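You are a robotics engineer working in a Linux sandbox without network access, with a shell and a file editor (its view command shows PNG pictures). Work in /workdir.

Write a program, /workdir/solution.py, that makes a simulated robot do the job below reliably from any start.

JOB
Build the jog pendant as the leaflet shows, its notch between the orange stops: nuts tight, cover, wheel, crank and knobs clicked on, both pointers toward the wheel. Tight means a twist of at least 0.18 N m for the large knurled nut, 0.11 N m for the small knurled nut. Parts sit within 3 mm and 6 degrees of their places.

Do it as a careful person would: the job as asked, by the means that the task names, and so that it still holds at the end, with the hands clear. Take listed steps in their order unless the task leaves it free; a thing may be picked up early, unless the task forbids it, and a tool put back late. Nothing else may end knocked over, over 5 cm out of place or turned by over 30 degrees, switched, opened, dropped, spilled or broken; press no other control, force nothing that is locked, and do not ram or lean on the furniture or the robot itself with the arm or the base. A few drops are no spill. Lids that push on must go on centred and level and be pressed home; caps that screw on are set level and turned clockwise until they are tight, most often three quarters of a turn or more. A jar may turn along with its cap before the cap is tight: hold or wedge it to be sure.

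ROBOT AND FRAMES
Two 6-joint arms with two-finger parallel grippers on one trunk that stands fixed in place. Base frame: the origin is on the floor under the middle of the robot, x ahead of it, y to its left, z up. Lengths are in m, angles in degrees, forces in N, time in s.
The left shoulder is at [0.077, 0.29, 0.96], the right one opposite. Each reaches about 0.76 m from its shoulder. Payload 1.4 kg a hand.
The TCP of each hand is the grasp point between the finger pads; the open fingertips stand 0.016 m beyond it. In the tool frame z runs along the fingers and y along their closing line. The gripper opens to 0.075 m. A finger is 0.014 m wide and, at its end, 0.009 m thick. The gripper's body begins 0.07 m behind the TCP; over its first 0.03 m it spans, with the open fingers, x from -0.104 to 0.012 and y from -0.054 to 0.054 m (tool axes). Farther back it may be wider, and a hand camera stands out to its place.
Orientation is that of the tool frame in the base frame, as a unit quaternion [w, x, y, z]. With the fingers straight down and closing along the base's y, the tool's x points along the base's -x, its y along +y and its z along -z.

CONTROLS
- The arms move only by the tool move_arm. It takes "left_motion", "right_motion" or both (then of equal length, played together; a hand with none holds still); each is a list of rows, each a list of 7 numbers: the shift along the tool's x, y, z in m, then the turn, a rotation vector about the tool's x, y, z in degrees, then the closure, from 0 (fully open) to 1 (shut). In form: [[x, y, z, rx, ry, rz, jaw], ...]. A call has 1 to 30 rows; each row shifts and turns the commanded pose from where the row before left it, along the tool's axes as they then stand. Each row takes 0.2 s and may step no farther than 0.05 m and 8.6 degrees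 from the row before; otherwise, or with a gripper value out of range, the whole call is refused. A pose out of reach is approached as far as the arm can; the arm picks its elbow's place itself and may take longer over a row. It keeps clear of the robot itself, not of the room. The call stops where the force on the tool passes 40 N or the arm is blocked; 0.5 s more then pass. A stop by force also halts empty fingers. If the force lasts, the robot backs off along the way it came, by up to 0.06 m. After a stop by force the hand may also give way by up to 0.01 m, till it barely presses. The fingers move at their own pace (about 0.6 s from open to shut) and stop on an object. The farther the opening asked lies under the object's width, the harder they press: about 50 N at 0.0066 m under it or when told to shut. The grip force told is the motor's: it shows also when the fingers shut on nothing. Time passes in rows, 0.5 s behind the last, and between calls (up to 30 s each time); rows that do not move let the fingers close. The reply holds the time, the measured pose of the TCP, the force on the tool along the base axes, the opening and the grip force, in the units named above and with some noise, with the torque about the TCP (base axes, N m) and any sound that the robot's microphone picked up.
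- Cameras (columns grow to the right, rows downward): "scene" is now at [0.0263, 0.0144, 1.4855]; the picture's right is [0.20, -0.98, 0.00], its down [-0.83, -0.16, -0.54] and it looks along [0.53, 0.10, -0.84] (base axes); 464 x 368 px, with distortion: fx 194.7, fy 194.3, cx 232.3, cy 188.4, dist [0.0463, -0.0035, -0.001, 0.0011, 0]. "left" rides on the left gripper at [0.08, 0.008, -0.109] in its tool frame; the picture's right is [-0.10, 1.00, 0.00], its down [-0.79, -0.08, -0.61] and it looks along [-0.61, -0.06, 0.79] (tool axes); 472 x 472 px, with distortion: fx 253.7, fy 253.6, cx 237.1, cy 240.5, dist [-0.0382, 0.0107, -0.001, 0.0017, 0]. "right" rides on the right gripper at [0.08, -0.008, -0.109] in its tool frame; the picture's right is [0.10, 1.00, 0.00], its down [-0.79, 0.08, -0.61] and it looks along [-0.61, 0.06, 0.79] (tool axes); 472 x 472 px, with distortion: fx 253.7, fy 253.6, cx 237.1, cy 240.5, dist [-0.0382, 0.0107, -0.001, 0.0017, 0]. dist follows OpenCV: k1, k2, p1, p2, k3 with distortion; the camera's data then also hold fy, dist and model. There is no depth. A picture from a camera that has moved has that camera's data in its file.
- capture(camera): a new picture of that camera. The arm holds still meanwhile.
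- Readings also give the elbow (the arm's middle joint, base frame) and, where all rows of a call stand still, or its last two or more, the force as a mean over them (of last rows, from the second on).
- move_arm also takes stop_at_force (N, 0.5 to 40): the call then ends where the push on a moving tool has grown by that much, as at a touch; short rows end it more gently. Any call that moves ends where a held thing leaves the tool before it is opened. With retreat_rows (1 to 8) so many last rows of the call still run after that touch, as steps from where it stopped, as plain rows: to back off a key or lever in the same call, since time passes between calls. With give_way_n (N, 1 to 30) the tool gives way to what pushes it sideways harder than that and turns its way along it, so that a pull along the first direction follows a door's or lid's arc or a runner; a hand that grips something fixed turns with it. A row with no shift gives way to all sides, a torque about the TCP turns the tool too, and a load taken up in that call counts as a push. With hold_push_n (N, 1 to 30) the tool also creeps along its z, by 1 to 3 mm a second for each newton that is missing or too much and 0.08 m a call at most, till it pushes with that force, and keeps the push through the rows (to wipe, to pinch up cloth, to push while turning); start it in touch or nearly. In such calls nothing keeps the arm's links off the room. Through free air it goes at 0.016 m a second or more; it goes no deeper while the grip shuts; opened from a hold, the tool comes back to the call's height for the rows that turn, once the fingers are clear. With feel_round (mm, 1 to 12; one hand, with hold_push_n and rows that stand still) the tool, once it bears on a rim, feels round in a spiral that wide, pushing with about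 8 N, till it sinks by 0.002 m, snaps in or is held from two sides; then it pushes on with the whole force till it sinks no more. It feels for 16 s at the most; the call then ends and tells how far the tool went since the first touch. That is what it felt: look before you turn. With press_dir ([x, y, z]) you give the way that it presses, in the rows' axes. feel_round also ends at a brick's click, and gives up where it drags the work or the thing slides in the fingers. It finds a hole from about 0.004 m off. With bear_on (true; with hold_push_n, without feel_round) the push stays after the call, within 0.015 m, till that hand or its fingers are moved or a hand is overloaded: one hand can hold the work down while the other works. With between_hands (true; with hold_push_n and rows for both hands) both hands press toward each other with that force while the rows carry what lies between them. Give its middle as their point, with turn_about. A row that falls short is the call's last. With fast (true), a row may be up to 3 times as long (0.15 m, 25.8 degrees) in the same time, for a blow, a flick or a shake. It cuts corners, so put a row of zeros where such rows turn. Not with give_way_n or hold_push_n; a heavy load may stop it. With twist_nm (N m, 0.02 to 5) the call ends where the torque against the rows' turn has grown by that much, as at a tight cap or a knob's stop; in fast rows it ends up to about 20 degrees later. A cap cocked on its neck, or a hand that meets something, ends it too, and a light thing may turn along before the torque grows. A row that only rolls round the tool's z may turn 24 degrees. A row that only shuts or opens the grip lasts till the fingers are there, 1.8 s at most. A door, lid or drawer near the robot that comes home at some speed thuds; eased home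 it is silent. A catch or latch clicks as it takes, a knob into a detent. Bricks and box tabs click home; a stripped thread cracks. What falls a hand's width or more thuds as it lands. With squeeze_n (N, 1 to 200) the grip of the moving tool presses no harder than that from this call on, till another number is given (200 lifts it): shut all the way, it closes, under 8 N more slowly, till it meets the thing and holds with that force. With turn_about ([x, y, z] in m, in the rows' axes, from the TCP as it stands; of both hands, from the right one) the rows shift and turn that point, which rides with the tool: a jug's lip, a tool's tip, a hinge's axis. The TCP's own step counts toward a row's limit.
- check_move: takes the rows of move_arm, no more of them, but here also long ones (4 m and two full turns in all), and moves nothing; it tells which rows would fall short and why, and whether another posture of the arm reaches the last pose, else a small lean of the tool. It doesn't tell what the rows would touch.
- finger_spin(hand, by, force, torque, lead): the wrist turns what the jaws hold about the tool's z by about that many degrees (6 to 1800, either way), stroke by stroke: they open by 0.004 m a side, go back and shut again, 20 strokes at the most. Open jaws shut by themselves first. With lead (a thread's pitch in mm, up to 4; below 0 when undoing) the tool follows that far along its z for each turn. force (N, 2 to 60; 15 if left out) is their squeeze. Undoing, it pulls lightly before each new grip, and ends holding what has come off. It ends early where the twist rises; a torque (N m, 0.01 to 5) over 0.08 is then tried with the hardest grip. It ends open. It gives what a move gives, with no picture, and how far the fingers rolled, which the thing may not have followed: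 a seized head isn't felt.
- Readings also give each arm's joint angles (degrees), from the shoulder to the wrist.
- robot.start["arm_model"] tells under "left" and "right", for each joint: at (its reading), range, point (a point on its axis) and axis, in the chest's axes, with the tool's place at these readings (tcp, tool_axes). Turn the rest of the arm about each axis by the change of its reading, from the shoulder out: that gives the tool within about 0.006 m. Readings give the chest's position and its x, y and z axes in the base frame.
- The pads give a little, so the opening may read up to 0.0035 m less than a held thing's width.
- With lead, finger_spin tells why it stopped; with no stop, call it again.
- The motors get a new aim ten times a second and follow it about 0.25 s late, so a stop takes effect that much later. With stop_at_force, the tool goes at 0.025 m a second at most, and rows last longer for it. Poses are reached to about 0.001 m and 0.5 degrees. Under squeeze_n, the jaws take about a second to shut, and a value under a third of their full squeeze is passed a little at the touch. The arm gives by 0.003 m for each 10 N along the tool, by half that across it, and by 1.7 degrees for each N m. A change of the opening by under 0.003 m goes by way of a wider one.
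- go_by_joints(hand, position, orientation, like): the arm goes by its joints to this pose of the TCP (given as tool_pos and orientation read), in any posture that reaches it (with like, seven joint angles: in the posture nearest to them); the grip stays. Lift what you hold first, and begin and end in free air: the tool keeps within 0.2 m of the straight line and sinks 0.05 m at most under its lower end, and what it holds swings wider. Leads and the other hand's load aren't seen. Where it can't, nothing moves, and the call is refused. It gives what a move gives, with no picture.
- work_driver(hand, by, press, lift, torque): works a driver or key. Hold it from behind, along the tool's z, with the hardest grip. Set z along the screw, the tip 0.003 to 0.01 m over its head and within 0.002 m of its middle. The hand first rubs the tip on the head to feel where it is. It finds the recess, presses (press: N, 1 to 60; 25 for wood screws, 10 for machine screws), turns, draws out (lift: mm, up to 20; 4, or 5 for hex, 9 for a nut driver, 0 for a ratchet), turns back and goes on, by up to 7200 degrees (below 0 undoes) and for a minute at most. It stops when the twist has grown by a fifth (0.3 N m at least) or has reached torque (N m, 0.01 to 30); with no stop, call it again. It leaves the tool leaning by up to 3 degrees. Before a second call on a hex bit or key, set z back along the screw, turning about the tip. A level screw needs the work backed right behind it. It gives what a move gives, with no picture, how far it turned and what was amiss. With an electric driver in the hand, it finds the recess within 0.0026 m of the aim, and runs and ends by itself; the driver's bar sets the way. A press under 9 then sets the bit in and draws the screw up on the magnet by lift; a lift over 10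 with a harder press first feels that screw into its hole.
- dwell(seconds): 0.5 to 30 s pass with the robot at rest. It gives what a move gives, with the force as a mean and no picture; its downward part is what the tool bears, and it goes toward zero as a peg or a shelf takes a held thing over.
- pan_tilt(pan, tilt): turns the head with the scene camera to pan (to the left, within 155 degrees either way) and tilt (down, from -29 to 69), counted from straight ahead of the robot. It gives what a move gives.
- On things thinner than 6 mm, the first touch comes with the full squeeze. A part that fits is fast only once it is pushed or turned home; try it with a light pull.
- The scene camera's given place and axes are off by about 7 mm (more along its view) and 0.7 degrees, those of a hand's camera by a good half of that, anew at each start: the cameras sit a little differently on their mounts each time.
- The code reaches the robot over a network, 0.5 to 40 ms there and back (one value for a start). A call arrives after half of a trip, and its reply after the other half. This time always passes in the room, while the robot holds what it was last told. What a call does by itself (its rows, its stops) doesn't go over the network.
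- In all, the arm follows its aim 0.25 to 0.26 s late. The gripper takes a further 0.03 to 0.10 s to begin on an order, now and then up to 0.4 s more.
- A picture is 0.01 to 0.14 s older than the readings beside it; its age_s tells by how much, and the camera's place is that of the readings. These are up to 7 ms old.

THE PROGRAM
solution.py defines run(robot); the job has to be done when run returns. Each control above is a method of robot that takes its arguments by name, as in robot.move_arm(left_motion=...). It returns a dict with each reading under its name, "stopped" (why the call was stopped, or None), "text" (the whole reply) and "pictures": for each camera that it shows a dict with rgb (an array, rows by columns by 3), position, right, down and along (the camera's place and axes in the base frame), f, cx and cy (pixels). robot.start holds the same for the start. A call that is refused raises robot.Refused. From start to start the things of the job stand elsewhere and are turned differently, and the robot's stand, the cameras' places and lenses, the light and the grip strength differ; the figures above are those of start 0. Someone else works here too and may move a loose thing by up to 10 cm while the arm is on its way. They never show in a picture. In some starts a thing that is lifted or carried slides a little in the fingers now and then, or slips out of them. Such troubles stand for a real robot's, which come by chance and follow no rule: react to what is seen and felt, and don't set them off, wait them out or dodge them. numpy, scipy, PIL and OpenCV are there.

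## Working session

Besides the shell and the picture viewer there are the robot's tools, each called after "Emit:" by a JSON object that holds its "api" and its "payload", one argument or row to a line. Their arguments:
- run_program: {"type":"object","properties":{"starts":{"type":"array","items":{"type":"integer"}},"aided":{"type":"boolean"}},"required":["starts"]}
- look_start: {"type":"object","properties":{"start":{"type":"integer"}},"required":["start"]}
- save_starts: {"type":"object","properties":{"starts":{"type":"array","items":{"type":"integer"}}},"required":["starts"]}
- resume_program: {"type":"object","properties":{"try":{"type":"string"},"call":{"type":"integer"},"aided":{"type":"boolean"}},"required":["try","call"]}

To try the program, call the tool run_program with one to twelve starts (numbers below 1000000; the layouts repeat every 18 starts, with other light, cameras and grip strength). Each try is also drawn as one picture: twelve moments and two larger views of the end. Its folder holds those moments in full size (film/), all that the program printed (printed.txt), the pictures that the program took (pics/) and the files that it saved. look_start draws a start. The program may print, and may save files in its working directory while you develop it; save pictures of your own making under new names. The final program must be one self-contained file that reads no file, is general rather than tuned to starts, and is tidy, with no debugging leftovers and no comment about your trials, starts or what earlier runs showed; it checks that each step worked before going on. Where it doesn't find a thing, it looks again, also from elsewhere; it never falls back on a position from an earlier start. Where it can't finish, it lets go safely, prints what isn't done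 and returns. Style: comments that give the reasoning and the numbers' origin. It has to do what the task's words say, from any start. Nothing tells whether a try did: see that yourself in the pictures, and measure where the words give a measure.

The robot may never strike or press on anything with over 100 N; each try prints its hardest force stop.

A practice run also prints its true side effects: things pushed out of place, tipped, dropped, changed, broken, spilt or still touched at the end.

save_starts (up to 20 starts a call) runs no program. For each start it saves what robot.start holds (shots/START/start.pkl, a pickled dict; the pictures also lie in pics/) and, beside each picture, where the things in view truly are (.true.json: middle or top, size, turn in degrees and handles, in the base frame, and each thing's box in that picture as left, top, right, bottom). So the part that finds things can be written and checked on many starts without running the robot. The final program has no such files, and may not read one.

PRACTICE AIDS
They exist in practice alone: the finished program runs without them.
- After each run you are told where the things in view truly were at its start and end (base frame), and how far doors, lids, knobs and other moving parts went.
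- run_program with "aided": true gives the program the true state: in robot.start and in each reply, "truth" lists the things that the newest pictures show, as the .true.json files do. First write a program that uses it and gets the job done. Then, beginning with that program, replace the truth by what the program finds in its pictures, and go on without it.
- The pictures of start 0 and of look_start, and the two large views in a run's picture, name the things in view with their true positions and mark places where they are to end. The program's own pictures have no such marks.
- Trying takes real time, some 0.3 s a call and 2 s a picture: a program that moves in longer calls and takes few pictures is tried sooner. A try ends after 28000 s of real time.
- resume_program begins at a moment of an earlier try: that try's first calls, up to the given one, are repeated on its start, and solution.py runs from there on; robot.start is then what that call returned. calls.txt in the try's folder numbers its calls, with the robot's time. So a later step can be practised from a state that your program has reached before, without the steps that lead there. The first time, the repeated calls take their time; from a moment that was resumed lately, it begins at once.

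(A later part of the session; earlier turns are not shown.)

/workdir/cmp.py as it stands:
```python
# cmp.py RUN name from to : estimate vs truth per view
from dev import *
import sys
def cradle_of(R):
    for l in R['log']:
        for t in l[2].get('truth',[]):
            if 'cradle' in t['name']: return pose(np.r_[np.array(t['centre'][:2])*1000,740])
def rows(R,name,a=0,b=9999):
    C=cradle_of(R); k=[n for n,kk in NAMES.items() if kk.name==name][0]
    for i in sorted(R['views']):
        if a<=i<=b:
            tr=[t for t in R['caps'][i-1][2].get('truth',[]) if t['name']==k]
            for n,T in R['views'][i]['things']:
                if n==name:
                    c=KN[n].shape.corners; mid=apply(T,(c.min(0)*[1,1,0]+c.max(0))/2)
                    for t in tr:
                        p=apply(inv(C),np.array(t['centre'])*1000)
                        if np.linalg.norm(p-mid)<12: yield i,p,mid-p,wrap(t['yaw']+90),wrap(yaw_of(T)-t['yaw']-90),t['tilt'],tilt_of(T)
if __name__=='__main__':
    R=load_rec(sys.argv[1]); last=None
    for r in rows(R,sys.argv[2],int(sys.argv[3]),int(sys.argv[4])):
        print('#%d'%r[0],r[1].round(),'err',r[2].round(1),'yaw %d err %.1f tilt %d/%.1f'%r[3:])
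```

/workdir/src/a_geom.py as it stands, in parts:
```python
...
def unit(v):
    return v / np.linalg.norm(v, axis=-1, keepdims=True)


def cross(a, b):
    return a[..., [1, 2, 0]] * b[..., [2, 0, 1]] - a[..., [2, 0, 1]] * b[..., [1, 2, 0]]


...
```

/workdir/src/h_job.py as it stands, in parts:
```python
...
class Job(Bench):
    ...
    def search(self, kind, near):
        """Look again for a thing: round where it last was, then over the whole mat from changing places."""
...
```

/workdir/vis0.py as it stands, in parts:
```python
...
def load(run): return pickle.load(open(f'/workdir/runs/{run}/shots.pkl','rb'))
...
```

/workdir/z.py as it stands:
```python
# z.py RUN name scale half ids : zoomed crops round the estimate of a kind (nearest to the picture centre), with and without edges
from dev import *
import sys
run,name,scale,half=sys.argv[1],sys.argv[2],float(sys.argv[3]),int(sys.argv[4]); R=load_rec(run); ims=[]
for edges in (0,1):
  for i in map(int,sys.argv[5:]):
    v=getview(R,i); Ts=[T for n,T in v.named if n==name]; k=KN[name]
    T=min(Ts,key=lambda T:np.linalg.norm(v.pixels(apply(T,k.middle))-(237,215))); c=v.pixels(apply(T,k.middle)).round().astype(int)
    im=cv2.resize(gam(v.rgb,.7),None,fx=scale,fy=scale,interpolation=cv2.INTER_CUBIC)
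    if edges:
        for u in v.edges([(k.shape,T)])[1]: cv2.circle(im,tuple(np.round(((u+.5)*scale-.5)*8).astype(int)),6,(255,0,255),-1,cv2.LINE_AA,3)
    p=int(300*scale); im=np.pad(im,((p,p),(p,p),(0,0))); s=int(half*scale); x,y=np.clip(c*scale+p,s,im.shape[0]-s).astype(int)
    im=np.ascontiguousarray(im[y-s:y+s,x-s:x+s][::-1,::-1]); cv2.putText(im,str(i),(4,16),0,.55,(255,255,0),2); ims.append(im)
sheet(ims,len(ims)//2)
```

```bash
cd /workdir && cat > q6.py <<'E'
from cmp import *
import re,sys
rows=[]
for f in sorted(sum([glob.glob(f'runs/{p}/log.txt') for p in sys.argv[1:]],[])):
    run=f.split('/')[1]; R=pickle.load(open(f'runs/{run}/rec.pkl','rb')); pic=None; tries=0; first=None
    for l in open(f):
        m=re.search(r'errand (.*) (left|right).* lean (\S+)',l)
        if m: name=m.group(1); tries=0; lean=float(m.group(3)); rim=[]
        m=re.search(r' hold .*#(\d+)',l)
        if m: pic=int(m.group(1))
        m=re.search(r'(standing|eased) (.*) \[(.*?)\] (\S+)',l)
        if m:
            now=np.array(m.group(3).split(),float); tries+=m.group(1)=='standing'; at=pic
            if m.group(1)=='standing': rim.append(now[2])
        if ' seated ' in l and tries:
            cam=R['views'][at]['cam']; s=cam[:3,2]*(1,1,0); s=unit(s); t=cross(Z,s)
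            rows.append((name.split()[-1],run,tries,lean,now[:3]@s,now[:3]@t,now[2],np.round(rim[:-1],1)[:3])); tries=0
for key in ('switch','gland','board','encoder','nut','knob','wheel','crank','ring','cover','shell'):
    a=[r for r in rows if r[0]==key]
    if key in('switch','gland'):
        for r in a: print('  ',r[1][:11],'tries %d lean %d along %.1f across %.1f z %.1f'%r[2:7],r[7])
    if a: b=np.array([r[2:7] for r in a]); print(key,len(a),'tries %.1f'%b[:,0].mean(),'mean',b[:,2:].mean(0),'sd',b[:,2:].std(0))
E
python3 q6.py '023*' '027*'
```

```text
   023_start1 tries 1 lean 0 along 0.3 across 0.5 z -0.5 []
   023_start1 tries 1 lean 20 along 0.4 across 0.5 z -0.6 []
   023_start13 tries 2 lean 0 along 0.5 across 0.2 z -0.0 [-4.7]
   023_start13 tries 4 lean 20 along -0.0 across 0.2 z 2.3 [-7.4 -7.7 -7.5]
   023_start3 tries 1 lean 20 along -0.2 across 0.2 z -0.2 []
   023_start3 tries 1 lean 0 along 0.1 across -0.2 z -0.5 []
   023_start5 tries 1 lean 0 along 0.6 across 0.1 z -0.5 []
   023_start5 tries 1 lean 10 along 0.2 across 0.3 z -0.1 []
   027_start0 tries 5 lean 0 along 0.6 across 0.7 z -1.4 [-6.3 -6.2 -6.3]
   027_start0 tries 1 lean 0 along -0.6 across 0.1 z 0.3 []
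   027_start4 tries 1 lean 0 along 0.0 across 0.0 z -0.3 []
   027_start4 tries 1 lean 20 along -3.1 across 0.2 z 1.8 []
   027_start6 tries 1 lean 0 along 0.3 across 0.3 z -0.2 []
   027_start6 tries 7 lean 0 along 1.6 across 0.0 z -2.4 [-6.6 -6.5 -6.6]
   027_start6 tries 1 lean 0 along 0.2 across 0.0 z 0.3 []
   027_start6 tries 2 lean 10 along 0.1 across -0.1 z 0.4 [-4.6]
   027_start7 tries 1 lean 10 along 0.7 across -0.0 z -0.9 []
   027_start7 tries 1 lean 10 along 0.7 across 0.3 z -2.1 []
   027_start9 tries 5 lean 20 along 1.3 across 0.4 z -0.8 [-5.7 -5.5 -5.8]
   027_start9 tries 1 lean 0 along 0.0 across -0.2 z -0.6 []
switch 20 tries 1.9 mean [ 0.18  0.18 -0.3 ] sd [0.9  0.24 1.06]
   023_start1 tries 9 lean 10 along 0.6 across 0.0 z 0.4 [ -9.9  -9.7 -13. ]
   023_start3 tries 5 lean 10 along -1.1 across 0.1 z 1.6 [ -8.6 -11.9 -11.7]
   023_start5 tries 3 lean 10 along -1.8 across 0.3 z 1.4 [-12.8 -12.7]
   027_start0 tries 8 lean 10 along 0.2 across 0.0 z 0.5 [-13.  -12.9 -12.8]
   027_start7 tries 3 lean 10 along 0.2 across 0.1 z 0.4 [ -9.6 -12.9]
   027_start9 tries 5 lean 10 along -1.1 across 0.2 z 1.5 [-12.6 -12.5  -9.3]
gland 6 tries 5.5 mean [-0.51  0.13  0.97] sd [0.88 0.08 0.54]
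board 9 tries 1.2 mean [-0.19  0.23 -0.02] sd [0.45 0.3  0.2 ]
encoder 8 tries 1.0 mean [-1.24  0.08  0.9 ] sd [0.87 0.56 1.2 ]
nut 13 tries 1.5 mean [-0.38 -0.1   0.44] sd [0.84 0.44 1.31]
knob 3 tries 1.0 mean [-0.22  0.1   1.37] sd [0.44 0.12 0.61]
wheel 2 tries 1.0 mean [ 0.37 -0.03  0.3 ] sd [0.43 0.1  0.5 ]
crank 1 tries 1.0 mean [-1.   -0.07  0.3 ] sd [0. 0. 0.]
ring 5 tries 1.0 mean [-1.1  -0.2  -0.02] sd [1.13 0.27 0.57]
cover 6 tries 1.0 mean [ 0.31  0.01 -1.72] sd [0.44 0.36 2.5 ]
shell 9 tries 1.0 mean [-0.02 -0.02 -0.23] sd [0.26 0.26 0.29]
```

```bash
cd /workdir && cat sub.py
cp -r src src_027
```

```text
def sub(p,a,b,n=1):
    p='/workdir/src/'+p; s=open(p).read(); assert s.count(a)>=1,(p,a); open(p,'w').write(s.replace(a,b))
def between(p,a,b,new):
    p='/workdir/src/'+p; s=open(p).read(); i=s.index(a); j=s.index(b,i) if b else len(s); open(p,'w').write(s[:i]+new+s[j:])
```

```bash
cd /workdir; wc -l src/*.py; cat build.sh; cat sub.py; cat t_job.py
```

```text
    92 src/a_geom.py
   131 src/b_shape.py
   229 src/c_parts.py
   225 src/d_view.py
   273 src/df_find.py
   334 src/e_arm.py
   242 src/f_bench.py
   110 src/g_plan.py
   560 src/h_job.py
    71 src/z_dev.py
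  2267 total
#!/bin/bash
cd /workdir; (cat src/[a-y]*_*.py src/z_dev.py; cat "$@") > solution.py; python3 -m py_compile solution.py
def sub(p,a,b,n=1):
    p='/workdir/src/'+p; s=open(p).read(); assert s.count(a)>=1,(p,a); open(p,'w').write(s.replace(a,b))
def between(p,a,b,new):
    p='/workdir/src/'+p; s=open(p).read(); i=s.index(a); j=s.index(b,i) if b else len(s); open(p,'w').write(s[:i]+new+s[j:])
def main(robot):
    b=Job(robot); BENCH[:]=[b]
    b.build()
    for arm in b.arms: b.park(arm)
def run(robot): dev_run(robot,main)
```

```bash
cd /workdir; cat src/a_geom.py src/b_shape.py
```

```text
import contextlib
import functools
import itertools

import cv2
import numpy as np
from scipy.spatial import ConvexHull, cKDTree
from scipy.spatial.transform import Rotation

cv2.setNumThreads(1)

# ---------------------------------------------------------------------------
# Poses. Lengths are in mm and angles in degrees; a pose is a 4 x 4 matrix.
# ---------------------------------------------------------------------------

X, Y, Z = np.eye(3)


def vec(*values):
    return np.array(values, float)


def unit(v):
    return v / np.linalg.norm(v, axis=-1, keepdims=True)


def cross(a, b):
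    return a[..., [1, 2, 0]] * b[..., [2, 0, 1]] - a[..., [2, 0, 1]] * b[..., [1, 2, 0]]


def rot(rotvec):
    return cv2.Rodrigues(np.radians(np.asarray(rotvec, float)))[0]


def rotvec(R):
    if np.trace(R) < -0.9:      # near half a turn, where the short formula loses the axis
        return Rotation.from_matrix(R).as_rotvec(degrees=True)
    axis = vec(R[2, 1] - R[1, 2], R[0, 2] - R[2, 0], R[1, 0] - R[0, 1])
    sine = np.linalg.norm(axis) + 1e-15
    return axis / sine * np.degrees(np.arctan2(sine, np.trace(R) - 1))


def pose(p=(0, 0, 0), R=None, yaw=0.0):
    T = np.eye(4)
    T[:3, :3] = rot(Z * yaw) if R is None else R
    T[:3, 3] = p
    return T


def inv(T):
    return pose(-T[:3, :3].T @ T[:3, 3], T[:3, :3].T)


def apply(T, points):
    return np.asarray(points, float) @ T[:3, :3].T + T[:3, 3]


def nudged(T, d):
    """T shifted by d[:3] and turned about its own origin by d[3:]."""
    return pose(T[:3, 3] + d[:3], rot(d[3:]) @ T[:3, :3])


def gap(A, B):
    """The nudge that takes B to A."""
    return np.r_[A[:3, 3] - B[:3, 3], rotvec(A[:3, :3] @ B[:3, :3].T)]


def shifted(T, d):
    return pose(T[:3, 3] + d, T[:3, :3])


def wrap(angle, period=360.0):
    return (angle + period / 2) % period - period / 2


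def yaw_of(T):
    return np.degrees(np.arctan2(T[1, 0], T[0, 0]))


def angle_between(a, b):
    return np.degrees(np.arctan2(np.linalg.norm(cross(a, b)), np.dot(a, b)))


def tilt_of(T):
    return angle_between(T[:3, 2], Z)


def swing(a, b):
    """The shortest rotation that takes direction a to b."""
    axis = cross(a, b)
    return rot(axis / (np.linalg.norm(axis) + 1e-12) * angle_between(a, b))


# ---------------------------------------------------------------------------
# Shapes: the edges a camera can see of a thing, and the solids that hide them.
# ---------------------------------------------------------------------------

class Shape:
    STEP = 2.0   # spacing of the points along an edge, 3 to 4 px at the fingertips

    def __init__(self):
        self.points, self.tangents = np.zeros((0, 3)), np.zeros((0, 3))
        self.rounds = []                 # cones, whose outline depends on the view
        self.planes, self.firsts = np.zeros((0, 4)), []
        self.hulls, self.corners = [], np.zeros((0, 3))
        self.paints = []
        self.round = False               # whether it looks the same at any turn about z

    def _add(self, points, tangents):
        self.points = np.vstack([self.points, points])
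        self.tangents = np.vstack([self.tangents, tangents])

    def line(self, a, b):
        a, b = vec(*a), vec(*b)
        n = max(1, int(np.linalg.norm(b - a) / self.STEP - 0.37))
        along = np.linspace(0, 1, n + 2)[1:-1, None]
        self._add(a + along * (b - a), np.tile(unit(b - a), (n, 1)))

    def loop(self, corners):
        for a, b in zip(corners, list(corners[1:]) + [corners[0]]):
            self.line(a, b)

    def rect(self, x0, x1, y0, y1, z):
        self.loop([(x0, y0, z), (x1, y0, z), (x1, y1, z), (x0, y1, z)])

    @staticmethod
    def _around(axis, n):
        u = unit(cross(axis, Y))
        angles = np.linspace(0, 2 * np.pi, n, endpoint=False)[:, None]
        return np.cos(angles) * u + np.sin(angles) * cross(axis, u)

    def circle(self, centre, radius, axis=Z):
        out = self._around(axis, max(12, int(2 * np.pi * radius / self.STEP)))
        self._add(centre + radius * out, cross(axis, out))

    def solid(self, corners):
        """A convex body that hides what lies behind it."""
        corners = np.asarray(corners, float)
        planes = ConvexHull(corners).equations
        planes = planes[np.unique(planes.round(5), axis=0, return_index=True)[1]]
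        self.firsts.append(len(self.planes))
        self.planes = np.vstack([self.planes, planes])
        self.hulls.append(corners)
        self.corners = np.vstack([self.corners, corners])
        self.low, self.high = self.corners.min(axis=0), self.corners.max(axis=0)

    def prism(self, near, far):
        self.solid(list(near) + list(far))
        self.loop(near)
        self.loop(far)
        for a, b in zip(near, far):
            self.line(a, b)

    def box(self, x0, x1, y0, y1, z0, z1, edges=True):
        low, high = ([(x0, y0, z), (x1, y0, z), (x1, y1, z), (x0, y1, z)] for z in (z0, z1))
        if edges:
            self.prism(low, high)
        else:
            self.solid(low + high)

    def cone(self, start, length, r0, r1=None, axis=Z, rims=(True, True)):
        start, r1 = vec(*start), r0 if r1 is None else r1
        ends = ((start, r0), (start + length * axis, r1))
        self.solid(np.vstack([c + r * self._around(axis, 16) for c, r in ends]))
        self.rounds.append((start, length, r0, r1, axis))
        for (centre, radius), wanted in zip(ends, rims):
            if wanted:
                self.circle(centre, radius, axis)

    def tube(self, start, length, inner, outer):
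        start = vec(*start)
        self.rounds.append((start, length, outer, outer, Z))
        for z, radius in itertools.product((0, length), (inner, outer)):
            self.circle(start + Z * z, radius)
        for angle in range(0, 360, 60):     # a little is left out, so that no edge hides itself
            self.solid([start + rot(Z * (angle + a)) @ (r, 0, z) for z in (0, length)
                        for a, r in [(-1, 1.17 * inner), (61, 1.17 * inner)] + [(a, outer) for a in (-1, 20, 40, 61)]])

    def paint(self, colour, xs, ys, zs):
        """A group of spots on the surface (all combinations) that should show this colour."""
        self.paints.append((colour, np.array(list(itertools.product(xs, ys, zs)), float)))

    def paint_round(self, colour, *circles, centre=(0, 0), count=12):
        """A group of spots on level circles, each given as (radius, height)."""
        self.paints.append((colour, np.vstack([vec(*centre, z) + r * self._around(Z, count) for r, z in circles])))

    def edges_from(self, eye):
        """Edge points and their directions, with the cones' outlines as seen from eye."""
        points, tangents = [self.points], [self.tangents]
        for start, length, r0, r1, axis in self.rounds:
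            height = (eye - start) @ axis
            out = eye - start - height * axis
            cos = (r0 + (r1 - r0) * height / length) / (np.linalg.norm(out) + 1e-9)
            if abs(cos) < 0.95:
                n = max(2, int(length / self.STEP * 1.4))
                along = np.linspace(0, 1, n + 2)[1:-1, None]
                out = unit(out)
                beside = np.sqrt(1 - cos ** 2) * cross(axis, out)
                for e in (cos * out + beside, cos * out - beside):
                    a, b = start + r0 * e, start + length * axis + r1 * e
                    points.append(a + along * (b - a))
                    tangents.append(np.tile(unit(b - a), (n, 1)))
        return np.vstack(points), np.vstack(tangents)

    def hides(self, points, eye, grow=-0.08):
        """Which points are hidden from eye (all in this shape's frame) by its solids."""
        if not self.firsts or not len(points):
            return np.zeros(len(points), bool)
        if (np.minimum(points.min(axis=0), eye) > self.high + 1).any() or \
                (np.maximum(points.max(axis=0), eye) < self.low - 1).any():
            return np.zeros(len(points), bool)
        at_point = points @ self.planes[:, :3].T + self.planes[:, 3] - grow
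        slope = self.planes[:, :3] @ eye + self.planes[:, 3] - grow - at_point
        crossing = -at_point / np.where(np.abs(slope) < 1e-9, 1e-9, slope)
        enter = np.maximum.reduceat(np.where(slope <= -1e-9, crossing, 0), self.firsts, axis=1)
        leave = np.minimum.reduceat(np.where(slope > -1e-9, crossing, 1), self.firsts, axis=1)
        return (np.maximum(enter, 0) < np.minimum(leave, 1)).any(axis=1)


    def distance(self, points):
        """Roughly how far the points (in this shape's frame) lie outside its solids; negative inside."""
        heights = points @ self.planes[:, :3].T + self.planes[:, 3]
        return np.maximum.reduceat(heights, self.firsts, axis=1).min(axis=1)
```

```bash
cd /workdir; cat src/c_parts.py
```

```text
# ---------------------------------------------------------------------------
# The things on the bench. Each has its origin under its middle and x toward the pendant's wheel end.
# The sizes were measured from close-up pictures, to about 0.2 mm; edges are drawn where their bevels
# make them appear.
# ---------------------------------------------------------------------------

SWITCH_XS, ENCODER_X = (-44.0, -10.0), 46.0     # the three axes, from the shell's middle
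BOARD_X, BOARD_TOP = 6.1, 1.6


def cradle_shape():
    def section(inner):
        return [(inner, 13.8), (inner + 7.85, 13.8), (inner + 7.85, 23), (inner + 1.7, 23), (inner, 19.8)]
    s = Shape()
    s.box(-94.8, 94.8, -49.95, 49.95, 3, 13.8)
    for sx, sy in itertools.product((-1, 1), repeat=2):
        s.prism(*[[(sx * x, sy * y, z) for x, z in section(78.7)] for y in (14.1, 28)])
        s.prism(*[[(sx * x, sy * y, z) for y, z in section(29.65)] for x in (50, 74)])
    s.paint("orange", (-69, -62, -55), (-34, 34), [22])
    s.paint("orange", [-83], (-23, -19, 19, 23), [22])
    s.paint("metal", range(-88, 89, 22), (-44, -10, 10, 44), [14])
    return s


def shell_shape():
    s = Shape()
    s.box(-78, 78, -29.05, 29.05, 0.45, 3, edges=False)
    s.rect(-78, 78, -29.05, 29.05, 0.45)
    s.box(75.4, 78, -29.05, 29.05, 0.45, 17.55, edges=False)
    s.box(-78, -75.4, -29.05, 29.05, 0.45, 7.55, edges=False)
    for side in (-1, 1):
        s.box(-78, 78, side * 26.35, side * 29.05, 0.45, 17.55, edges=False)
        s.box(-78, -75.4, side * 6.6, side * 29.05, 0.45, 17.55, edges=False)
        for x in (-78, 78):
            s.line((x, side * 29.05, 0.45), (x, side * 29.05, 17.55))
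    for x, y in ((78, 29.05), (75.4, 26.35)):
        half = [(x, y, 17.55), (-x, y, 17.55), (-x, 6.6, 17.55), (-x, 6.6, 7.55)]
        s.loop(half + [(a, -b, c) for a, b, c in half[::-1]])
    for x in (-54, -30, 3, 66):
        for edge in (x - 2.75, x + 2.75):
            s.line((edge, -26.35, 7), (edge, 26.35, 7))
    for x, y in ((3, 19), (-30, -19)):
        s.cone((x, y, 7), 4.4, 2.17, rims=(True, False))
        s.cone((x, y, 11.4), 3, 2.17, 1, rims=(False, True))
    s.paint("black", range(-66, 67, 22), (-12, 0, 12), [7])
    s.paint("black", range(-75, 76, 15), (-26, 26), [15])
    return s


def board_shape():
    s, top = Shape(), BOARD_TOP
    rim, wall = top + 4.7, top + 3.3        # the seats' rims slope inward
    s.box(-66.25, 66.25, -24.7, 24.7, 0, top, edges=False)
    s.rect(-66.25, 66.25, -24.7, 24.7, top - 0.2)
    s.box(2.45, 13.35, -12.1, 12.1, top, 16.9)
    for x in vec(*SWITCH_XS) - BOARD_X:
        for half, z in ((12.8, rim), (12.8, top), (10.4, wall), (10.4, top)):
            s.rect(x - half, x + half, -half, half, z)
        for side in (-1, 1):
            s.box(x - 12.7, x + 12.7, side * 10.55, side * 12.7, top, wall, edges=False)
            s.box(x + side * 10.55, x + side * 12.7, -12.7, 12.7, top, wall, edges=False)
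    x = ENCODER_X - BOARD_X
    for radius, z in ((21.3, rim), (21.3, top), (18.7, wall), (18.7, top)):
        s.circle(vec(x, 0, z), radius)
    for angle in range(0, 360, 45):
        s.solid([rot(Z * a) @ (r, 0, z) + x * X
                 for a in (angle, angle + 45) for r in (20.2, 21.7) for z in (top, wall)])
    for x, y in itertools.product(-59.3 + 7.52 * vec(0, 1, 2, 5, 6), (-18.6, 18.6)):      # solder pads
        s.rect(x - 1, x + 1, y - 2.2, y + 2.2, top + 0.2)
    s.paint("green", (-62, -41, -28, -8, 8, 18, 61), (-21.5, 21.5), [top])
    s.paint("green", (32, 40, 48), (-8, 8), [top])
    s.paint("pale", (5.5, 10.5), (-8, 0, 8), [17])
    return s


def add_spindle(s, bottom, radius, shoulder):
    """A threaded bushing with a chamfered shoulder, and the 6 mm shaft that stands 10 mm out of it."""
    s.cone((0, 0, bottom), shoulder - 1.5 - bottom, radius, rims=(True, False))
    s.cone((0, 0, shoulder - 1.5), 1.5, radius, radius - 0.9, rims=(False, True))
    s.cone((0, 0, shoulder), 9.3, 3, rims=(False, False))
    s.cone((0, 0, shoulder + 9.3), 0.8, 3, 1.7, rims=(False, True))


def switch_shape():
    s = Shape()
    s.box(-9.8, 9.8, -9.8, 9.8, 0.4, 17.6)
    add_spindle(s, 17.6, 4.9, 29.7)
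    s.paint("navy", (-7.5, 7.5), (-7.5, 7.5), [17.6])
    s.paint_round("navy", (9.8, 5), (9.8, 12), count=4)
    return s


def encoder_shape():
    s = Shape()
    s.cone((0, 0, 0.6), 17.2, 17.8)
    add_spindle(s, 17.8, 7, 36.1)
    s.paint_round("mirror", (11, 17.8), (15, 17.8))
    return s


def gland_shape():
    s = Shape()
    s.box(-5.9, 5.9, -9.4, 9.4, 0.3, 12.8)
    s.box(5.9, 10.5, -5.8, 5.8, 2, 11.9)
    s.box(10.5, 13.7, -9.4, 9.4, 0.3, 12.3)
    s.cone((-5.9, 0, 6.6), 16.2, 5.7, 4.15, axis=-X)
    s.paint("slate", (-3.5, 3.5, 11.5), (-6.5, 0, 6.5), [12.8])
    s.paint("slate", (-10, -14, -18), [0], [11.8])
    return s


def cover_shape():
    s = Shape()
    s.box(-78, 78, -29.05, 29.05, 0.3, 12.7)
    for x, radius in zip((*SWITCH_XS, ENCODER_X), (5.3, 5.3, 7.3)):
        s.circle(vec(x, 0, 12.7), radius)
    s.paint("black", (-72, -58, -27, 8, 26, 58, 72), (-23, -10, 10, 23), [12.7])
    return s


def washer_shape(radius, hole, bottom, height, colour):
    s = Shape()
    s.tube((0, 0, bottom), height - bottom, hole, radius)
    s.paint_round(colour, *[(hole + share * (radius - hole), height) for share in (0.35, 0.65)])
    return s


def wheel_shape():
    s = Shape()
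    s.cone((0, 0, 0.3), 11.55, 22.95, rims=(True, False))
    s.cone((0, 0, 11.85), 1.85, 22.95, 21.65)
    for radius in (4.8, 2.6):
        s.circle(vec(0, -15, 13.7), radius)
    s.paint("black", (-16, -9, 9, 16), (-8, 0, 8), [13.7])
    s.paint_round("brass", (3.7, 13.7), centre=(0, -15), count=8)
    return s


def knob_shape():
    s = Shape()
    s.cone((0, 0, 0.2), 14.1, 9.65)
    s.cone((0, 0, 14.3), 1.5, 9.65, 8.05, rims=(False, True))
    arrow = [(-2, 2.2, 15.8), (8, 0, 15.8), (-2, -2.2, 15.8)]
    for _ in range(3):      # drawn thrice: it alone tells where the knob points
        s.loop(arrow)
    s.paint("blue", (-3.5, 0, 3.5), (-5.5, 5.5), [15.8])
    s.paint("blue", [-5.5], (-2, 2), [15.8])
    s.paint("pale", (-0.5, 1, 2.5), [0], [15.8])
    return s


def crank_shape():
    s = Shape()
    s.cone((0, 0, 0), 7.4, 2.2, rims=(False, False))
    s.cone((0, 0, 7.4), 17.1, 5.3, 6, rims=(True, False))
    s.cone((0, 0, 24.5), 1.8, 6, 4.2)
    s.paint_round("red", (5.5, 12), (5.9, 20), (2.5, 26.9), count=8)
    return s


def rest_shape():
    s = Shape()
    s.box(-60, 60, -33, 33, 0, 3)
    for x in (-47.7, 47.7):
        s.box(x - 3.8, x + 3.8, -33, 33, 3, 15.6)
    s.paint("grey", range(-30, 31, 15), (-27, -9, 9, 27), [3])
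    s.paint("grey", (-47.7, 47.7), (-27, -9, 9, 27), [15.6])
    return s


def peg_shape():
    s = Shape()
    for bottom, top, radius in ((0, 3.5, 20), (3.5, 11.5, 12.8), (11.5, 16.3, 6.25)):
        s.cone((0, 0, bottom), top - bottom, radius)
    s.paint_round("grey", (17, 3.5), (10, 11.5), (3, 16.3), count=8)
    return s


def block_shape():
    s = Shape()
    s.box(-19.9, 19.9, -19.9, 19.9, 0.3, 13.8)
    s.circle(vec(0, 0, 13.8), 3)
    s.paint("grey", (-16, -6, 6, 16), (-16, -6, 6, 16), [13.8])
    return s


class Kind:
    """A kind of thing.

    turn: the smallest turn about z after which it looks the same (0 if round).
    grips: each the place of the fingertips, the width between them, and the yaws of the tool that suit.
    """

    def __init__(self, name, shape, turn, grips=(), count=1):
        self.name, self.shape, self.turn, self.grips, self.count = name, shape, turn, grips, count
        shape.round = turn == 0
        shape.corners[shape.corners[:, 2] < 1.2, 2] = 0     # below the bevels
        self.height = shape.corners[:, 2].max()
        self.radius = np.linalg.norm(shape.corners[:, :2], axis=1).max()
        self.middle = Z * self.height / 2
        self.envelope = ConvexHull(shape.corners).equations
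        self.skin = np.vstack([shape.points[::2], shape.corners[ConvexHull(shape.corners).vertices]])
        self.stances, self.may_lean = [pose()], False


ACROSS, ALONG, ALL_ROUND = (0, 180), (90, 270), range(0, 360, 15)
CRADLE = Kind("cradle", cradle_shape(), 360)
SHELL = Kind("back shell", shell_shape(), 360, [((x, 0, 5), 57.7, ACROSS) for x in (0, -22, 22)])
BOARD = Kind("circuit board", board_shape(), 360, [((7.9, 0, 6), 23.8, ACROSS), ((7.9, 0, 9), 10.8, ALONG)])
SWITCH = Kind("rotary switch", switch_shape(), 90, [((0, 0, 8), 19.8, ACROSS + ALONG)], count=2)
ENCODER = Kind("encoder", encoder_shape(), 0, [((0, 0, 10.5), 35, ALL_ROUND)])
GLAND = Kind("cable gland", gland_shape(), 360, [((-2, 0, 6), 18.8, ACROSS)])
COVER = Kind("front cover", cover_shape(), 360, [((x, 0, 2), 57.8, ACROSS) for x in (0, -22, 22)])
RING = Kind("scale ring", washer_shape(26.95, 7.9, 1.1, 5, "metal"), 0, [((0, 0, 0.3), 54.8, ALL_ROUND)])
SMALL_NUT = Kind("small nut", washer_shape(11.2, 5.55, 0.2, 7.65, "metal"), 0, [((0, 0, 0.3), 22.3, ALL_ROUND)], count=2)
LARGE_NUT = Kind("large nut", washer_shape(12.9, 7.35, 0.9, 7.8, "brass"), 0, [((0, 0, 0.3), 25.1, ALL_ROUND)])
WHEEL = Kind("hand wheel", wheel_shape(), 360, [((0, 0, 0.3), 45.6, ALL_ROUND)])
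KNOB = Kind("knob", knob_shape(), 360, [((0, 0, 3), 19.8, ALL_ROUND)], count=2)
CRANK = Kind("crank", crank_shape(), 0, [((0, 0, 13), 12, ALL_ROUND)])
REST = Kind("board rest", rest_shape(), 180)
PEG = Kind("ring peg", peg_shape(), 0)
BLOCK = Kind("crank block", block_shape(), 90)
LOOSE_KINDS = [SHELL, BOARD, SWITCH, ENCODER, GLAND, COVER, RING, SMALL_NUT, LARGE_NUT, WHEEL, KNOB, CRANK,
               REST, PEG, BLOCK]
BOARD.may_lean = RING.may_lean = LARGE_NUT.may_lean = True
BOARD.stances.append(pose(Z * 12))
RING.stances.append(pose(Z * 12))
CRANK.stances.append(pose((-13, 0, 4.8), rot(Y * 86.5)))
```

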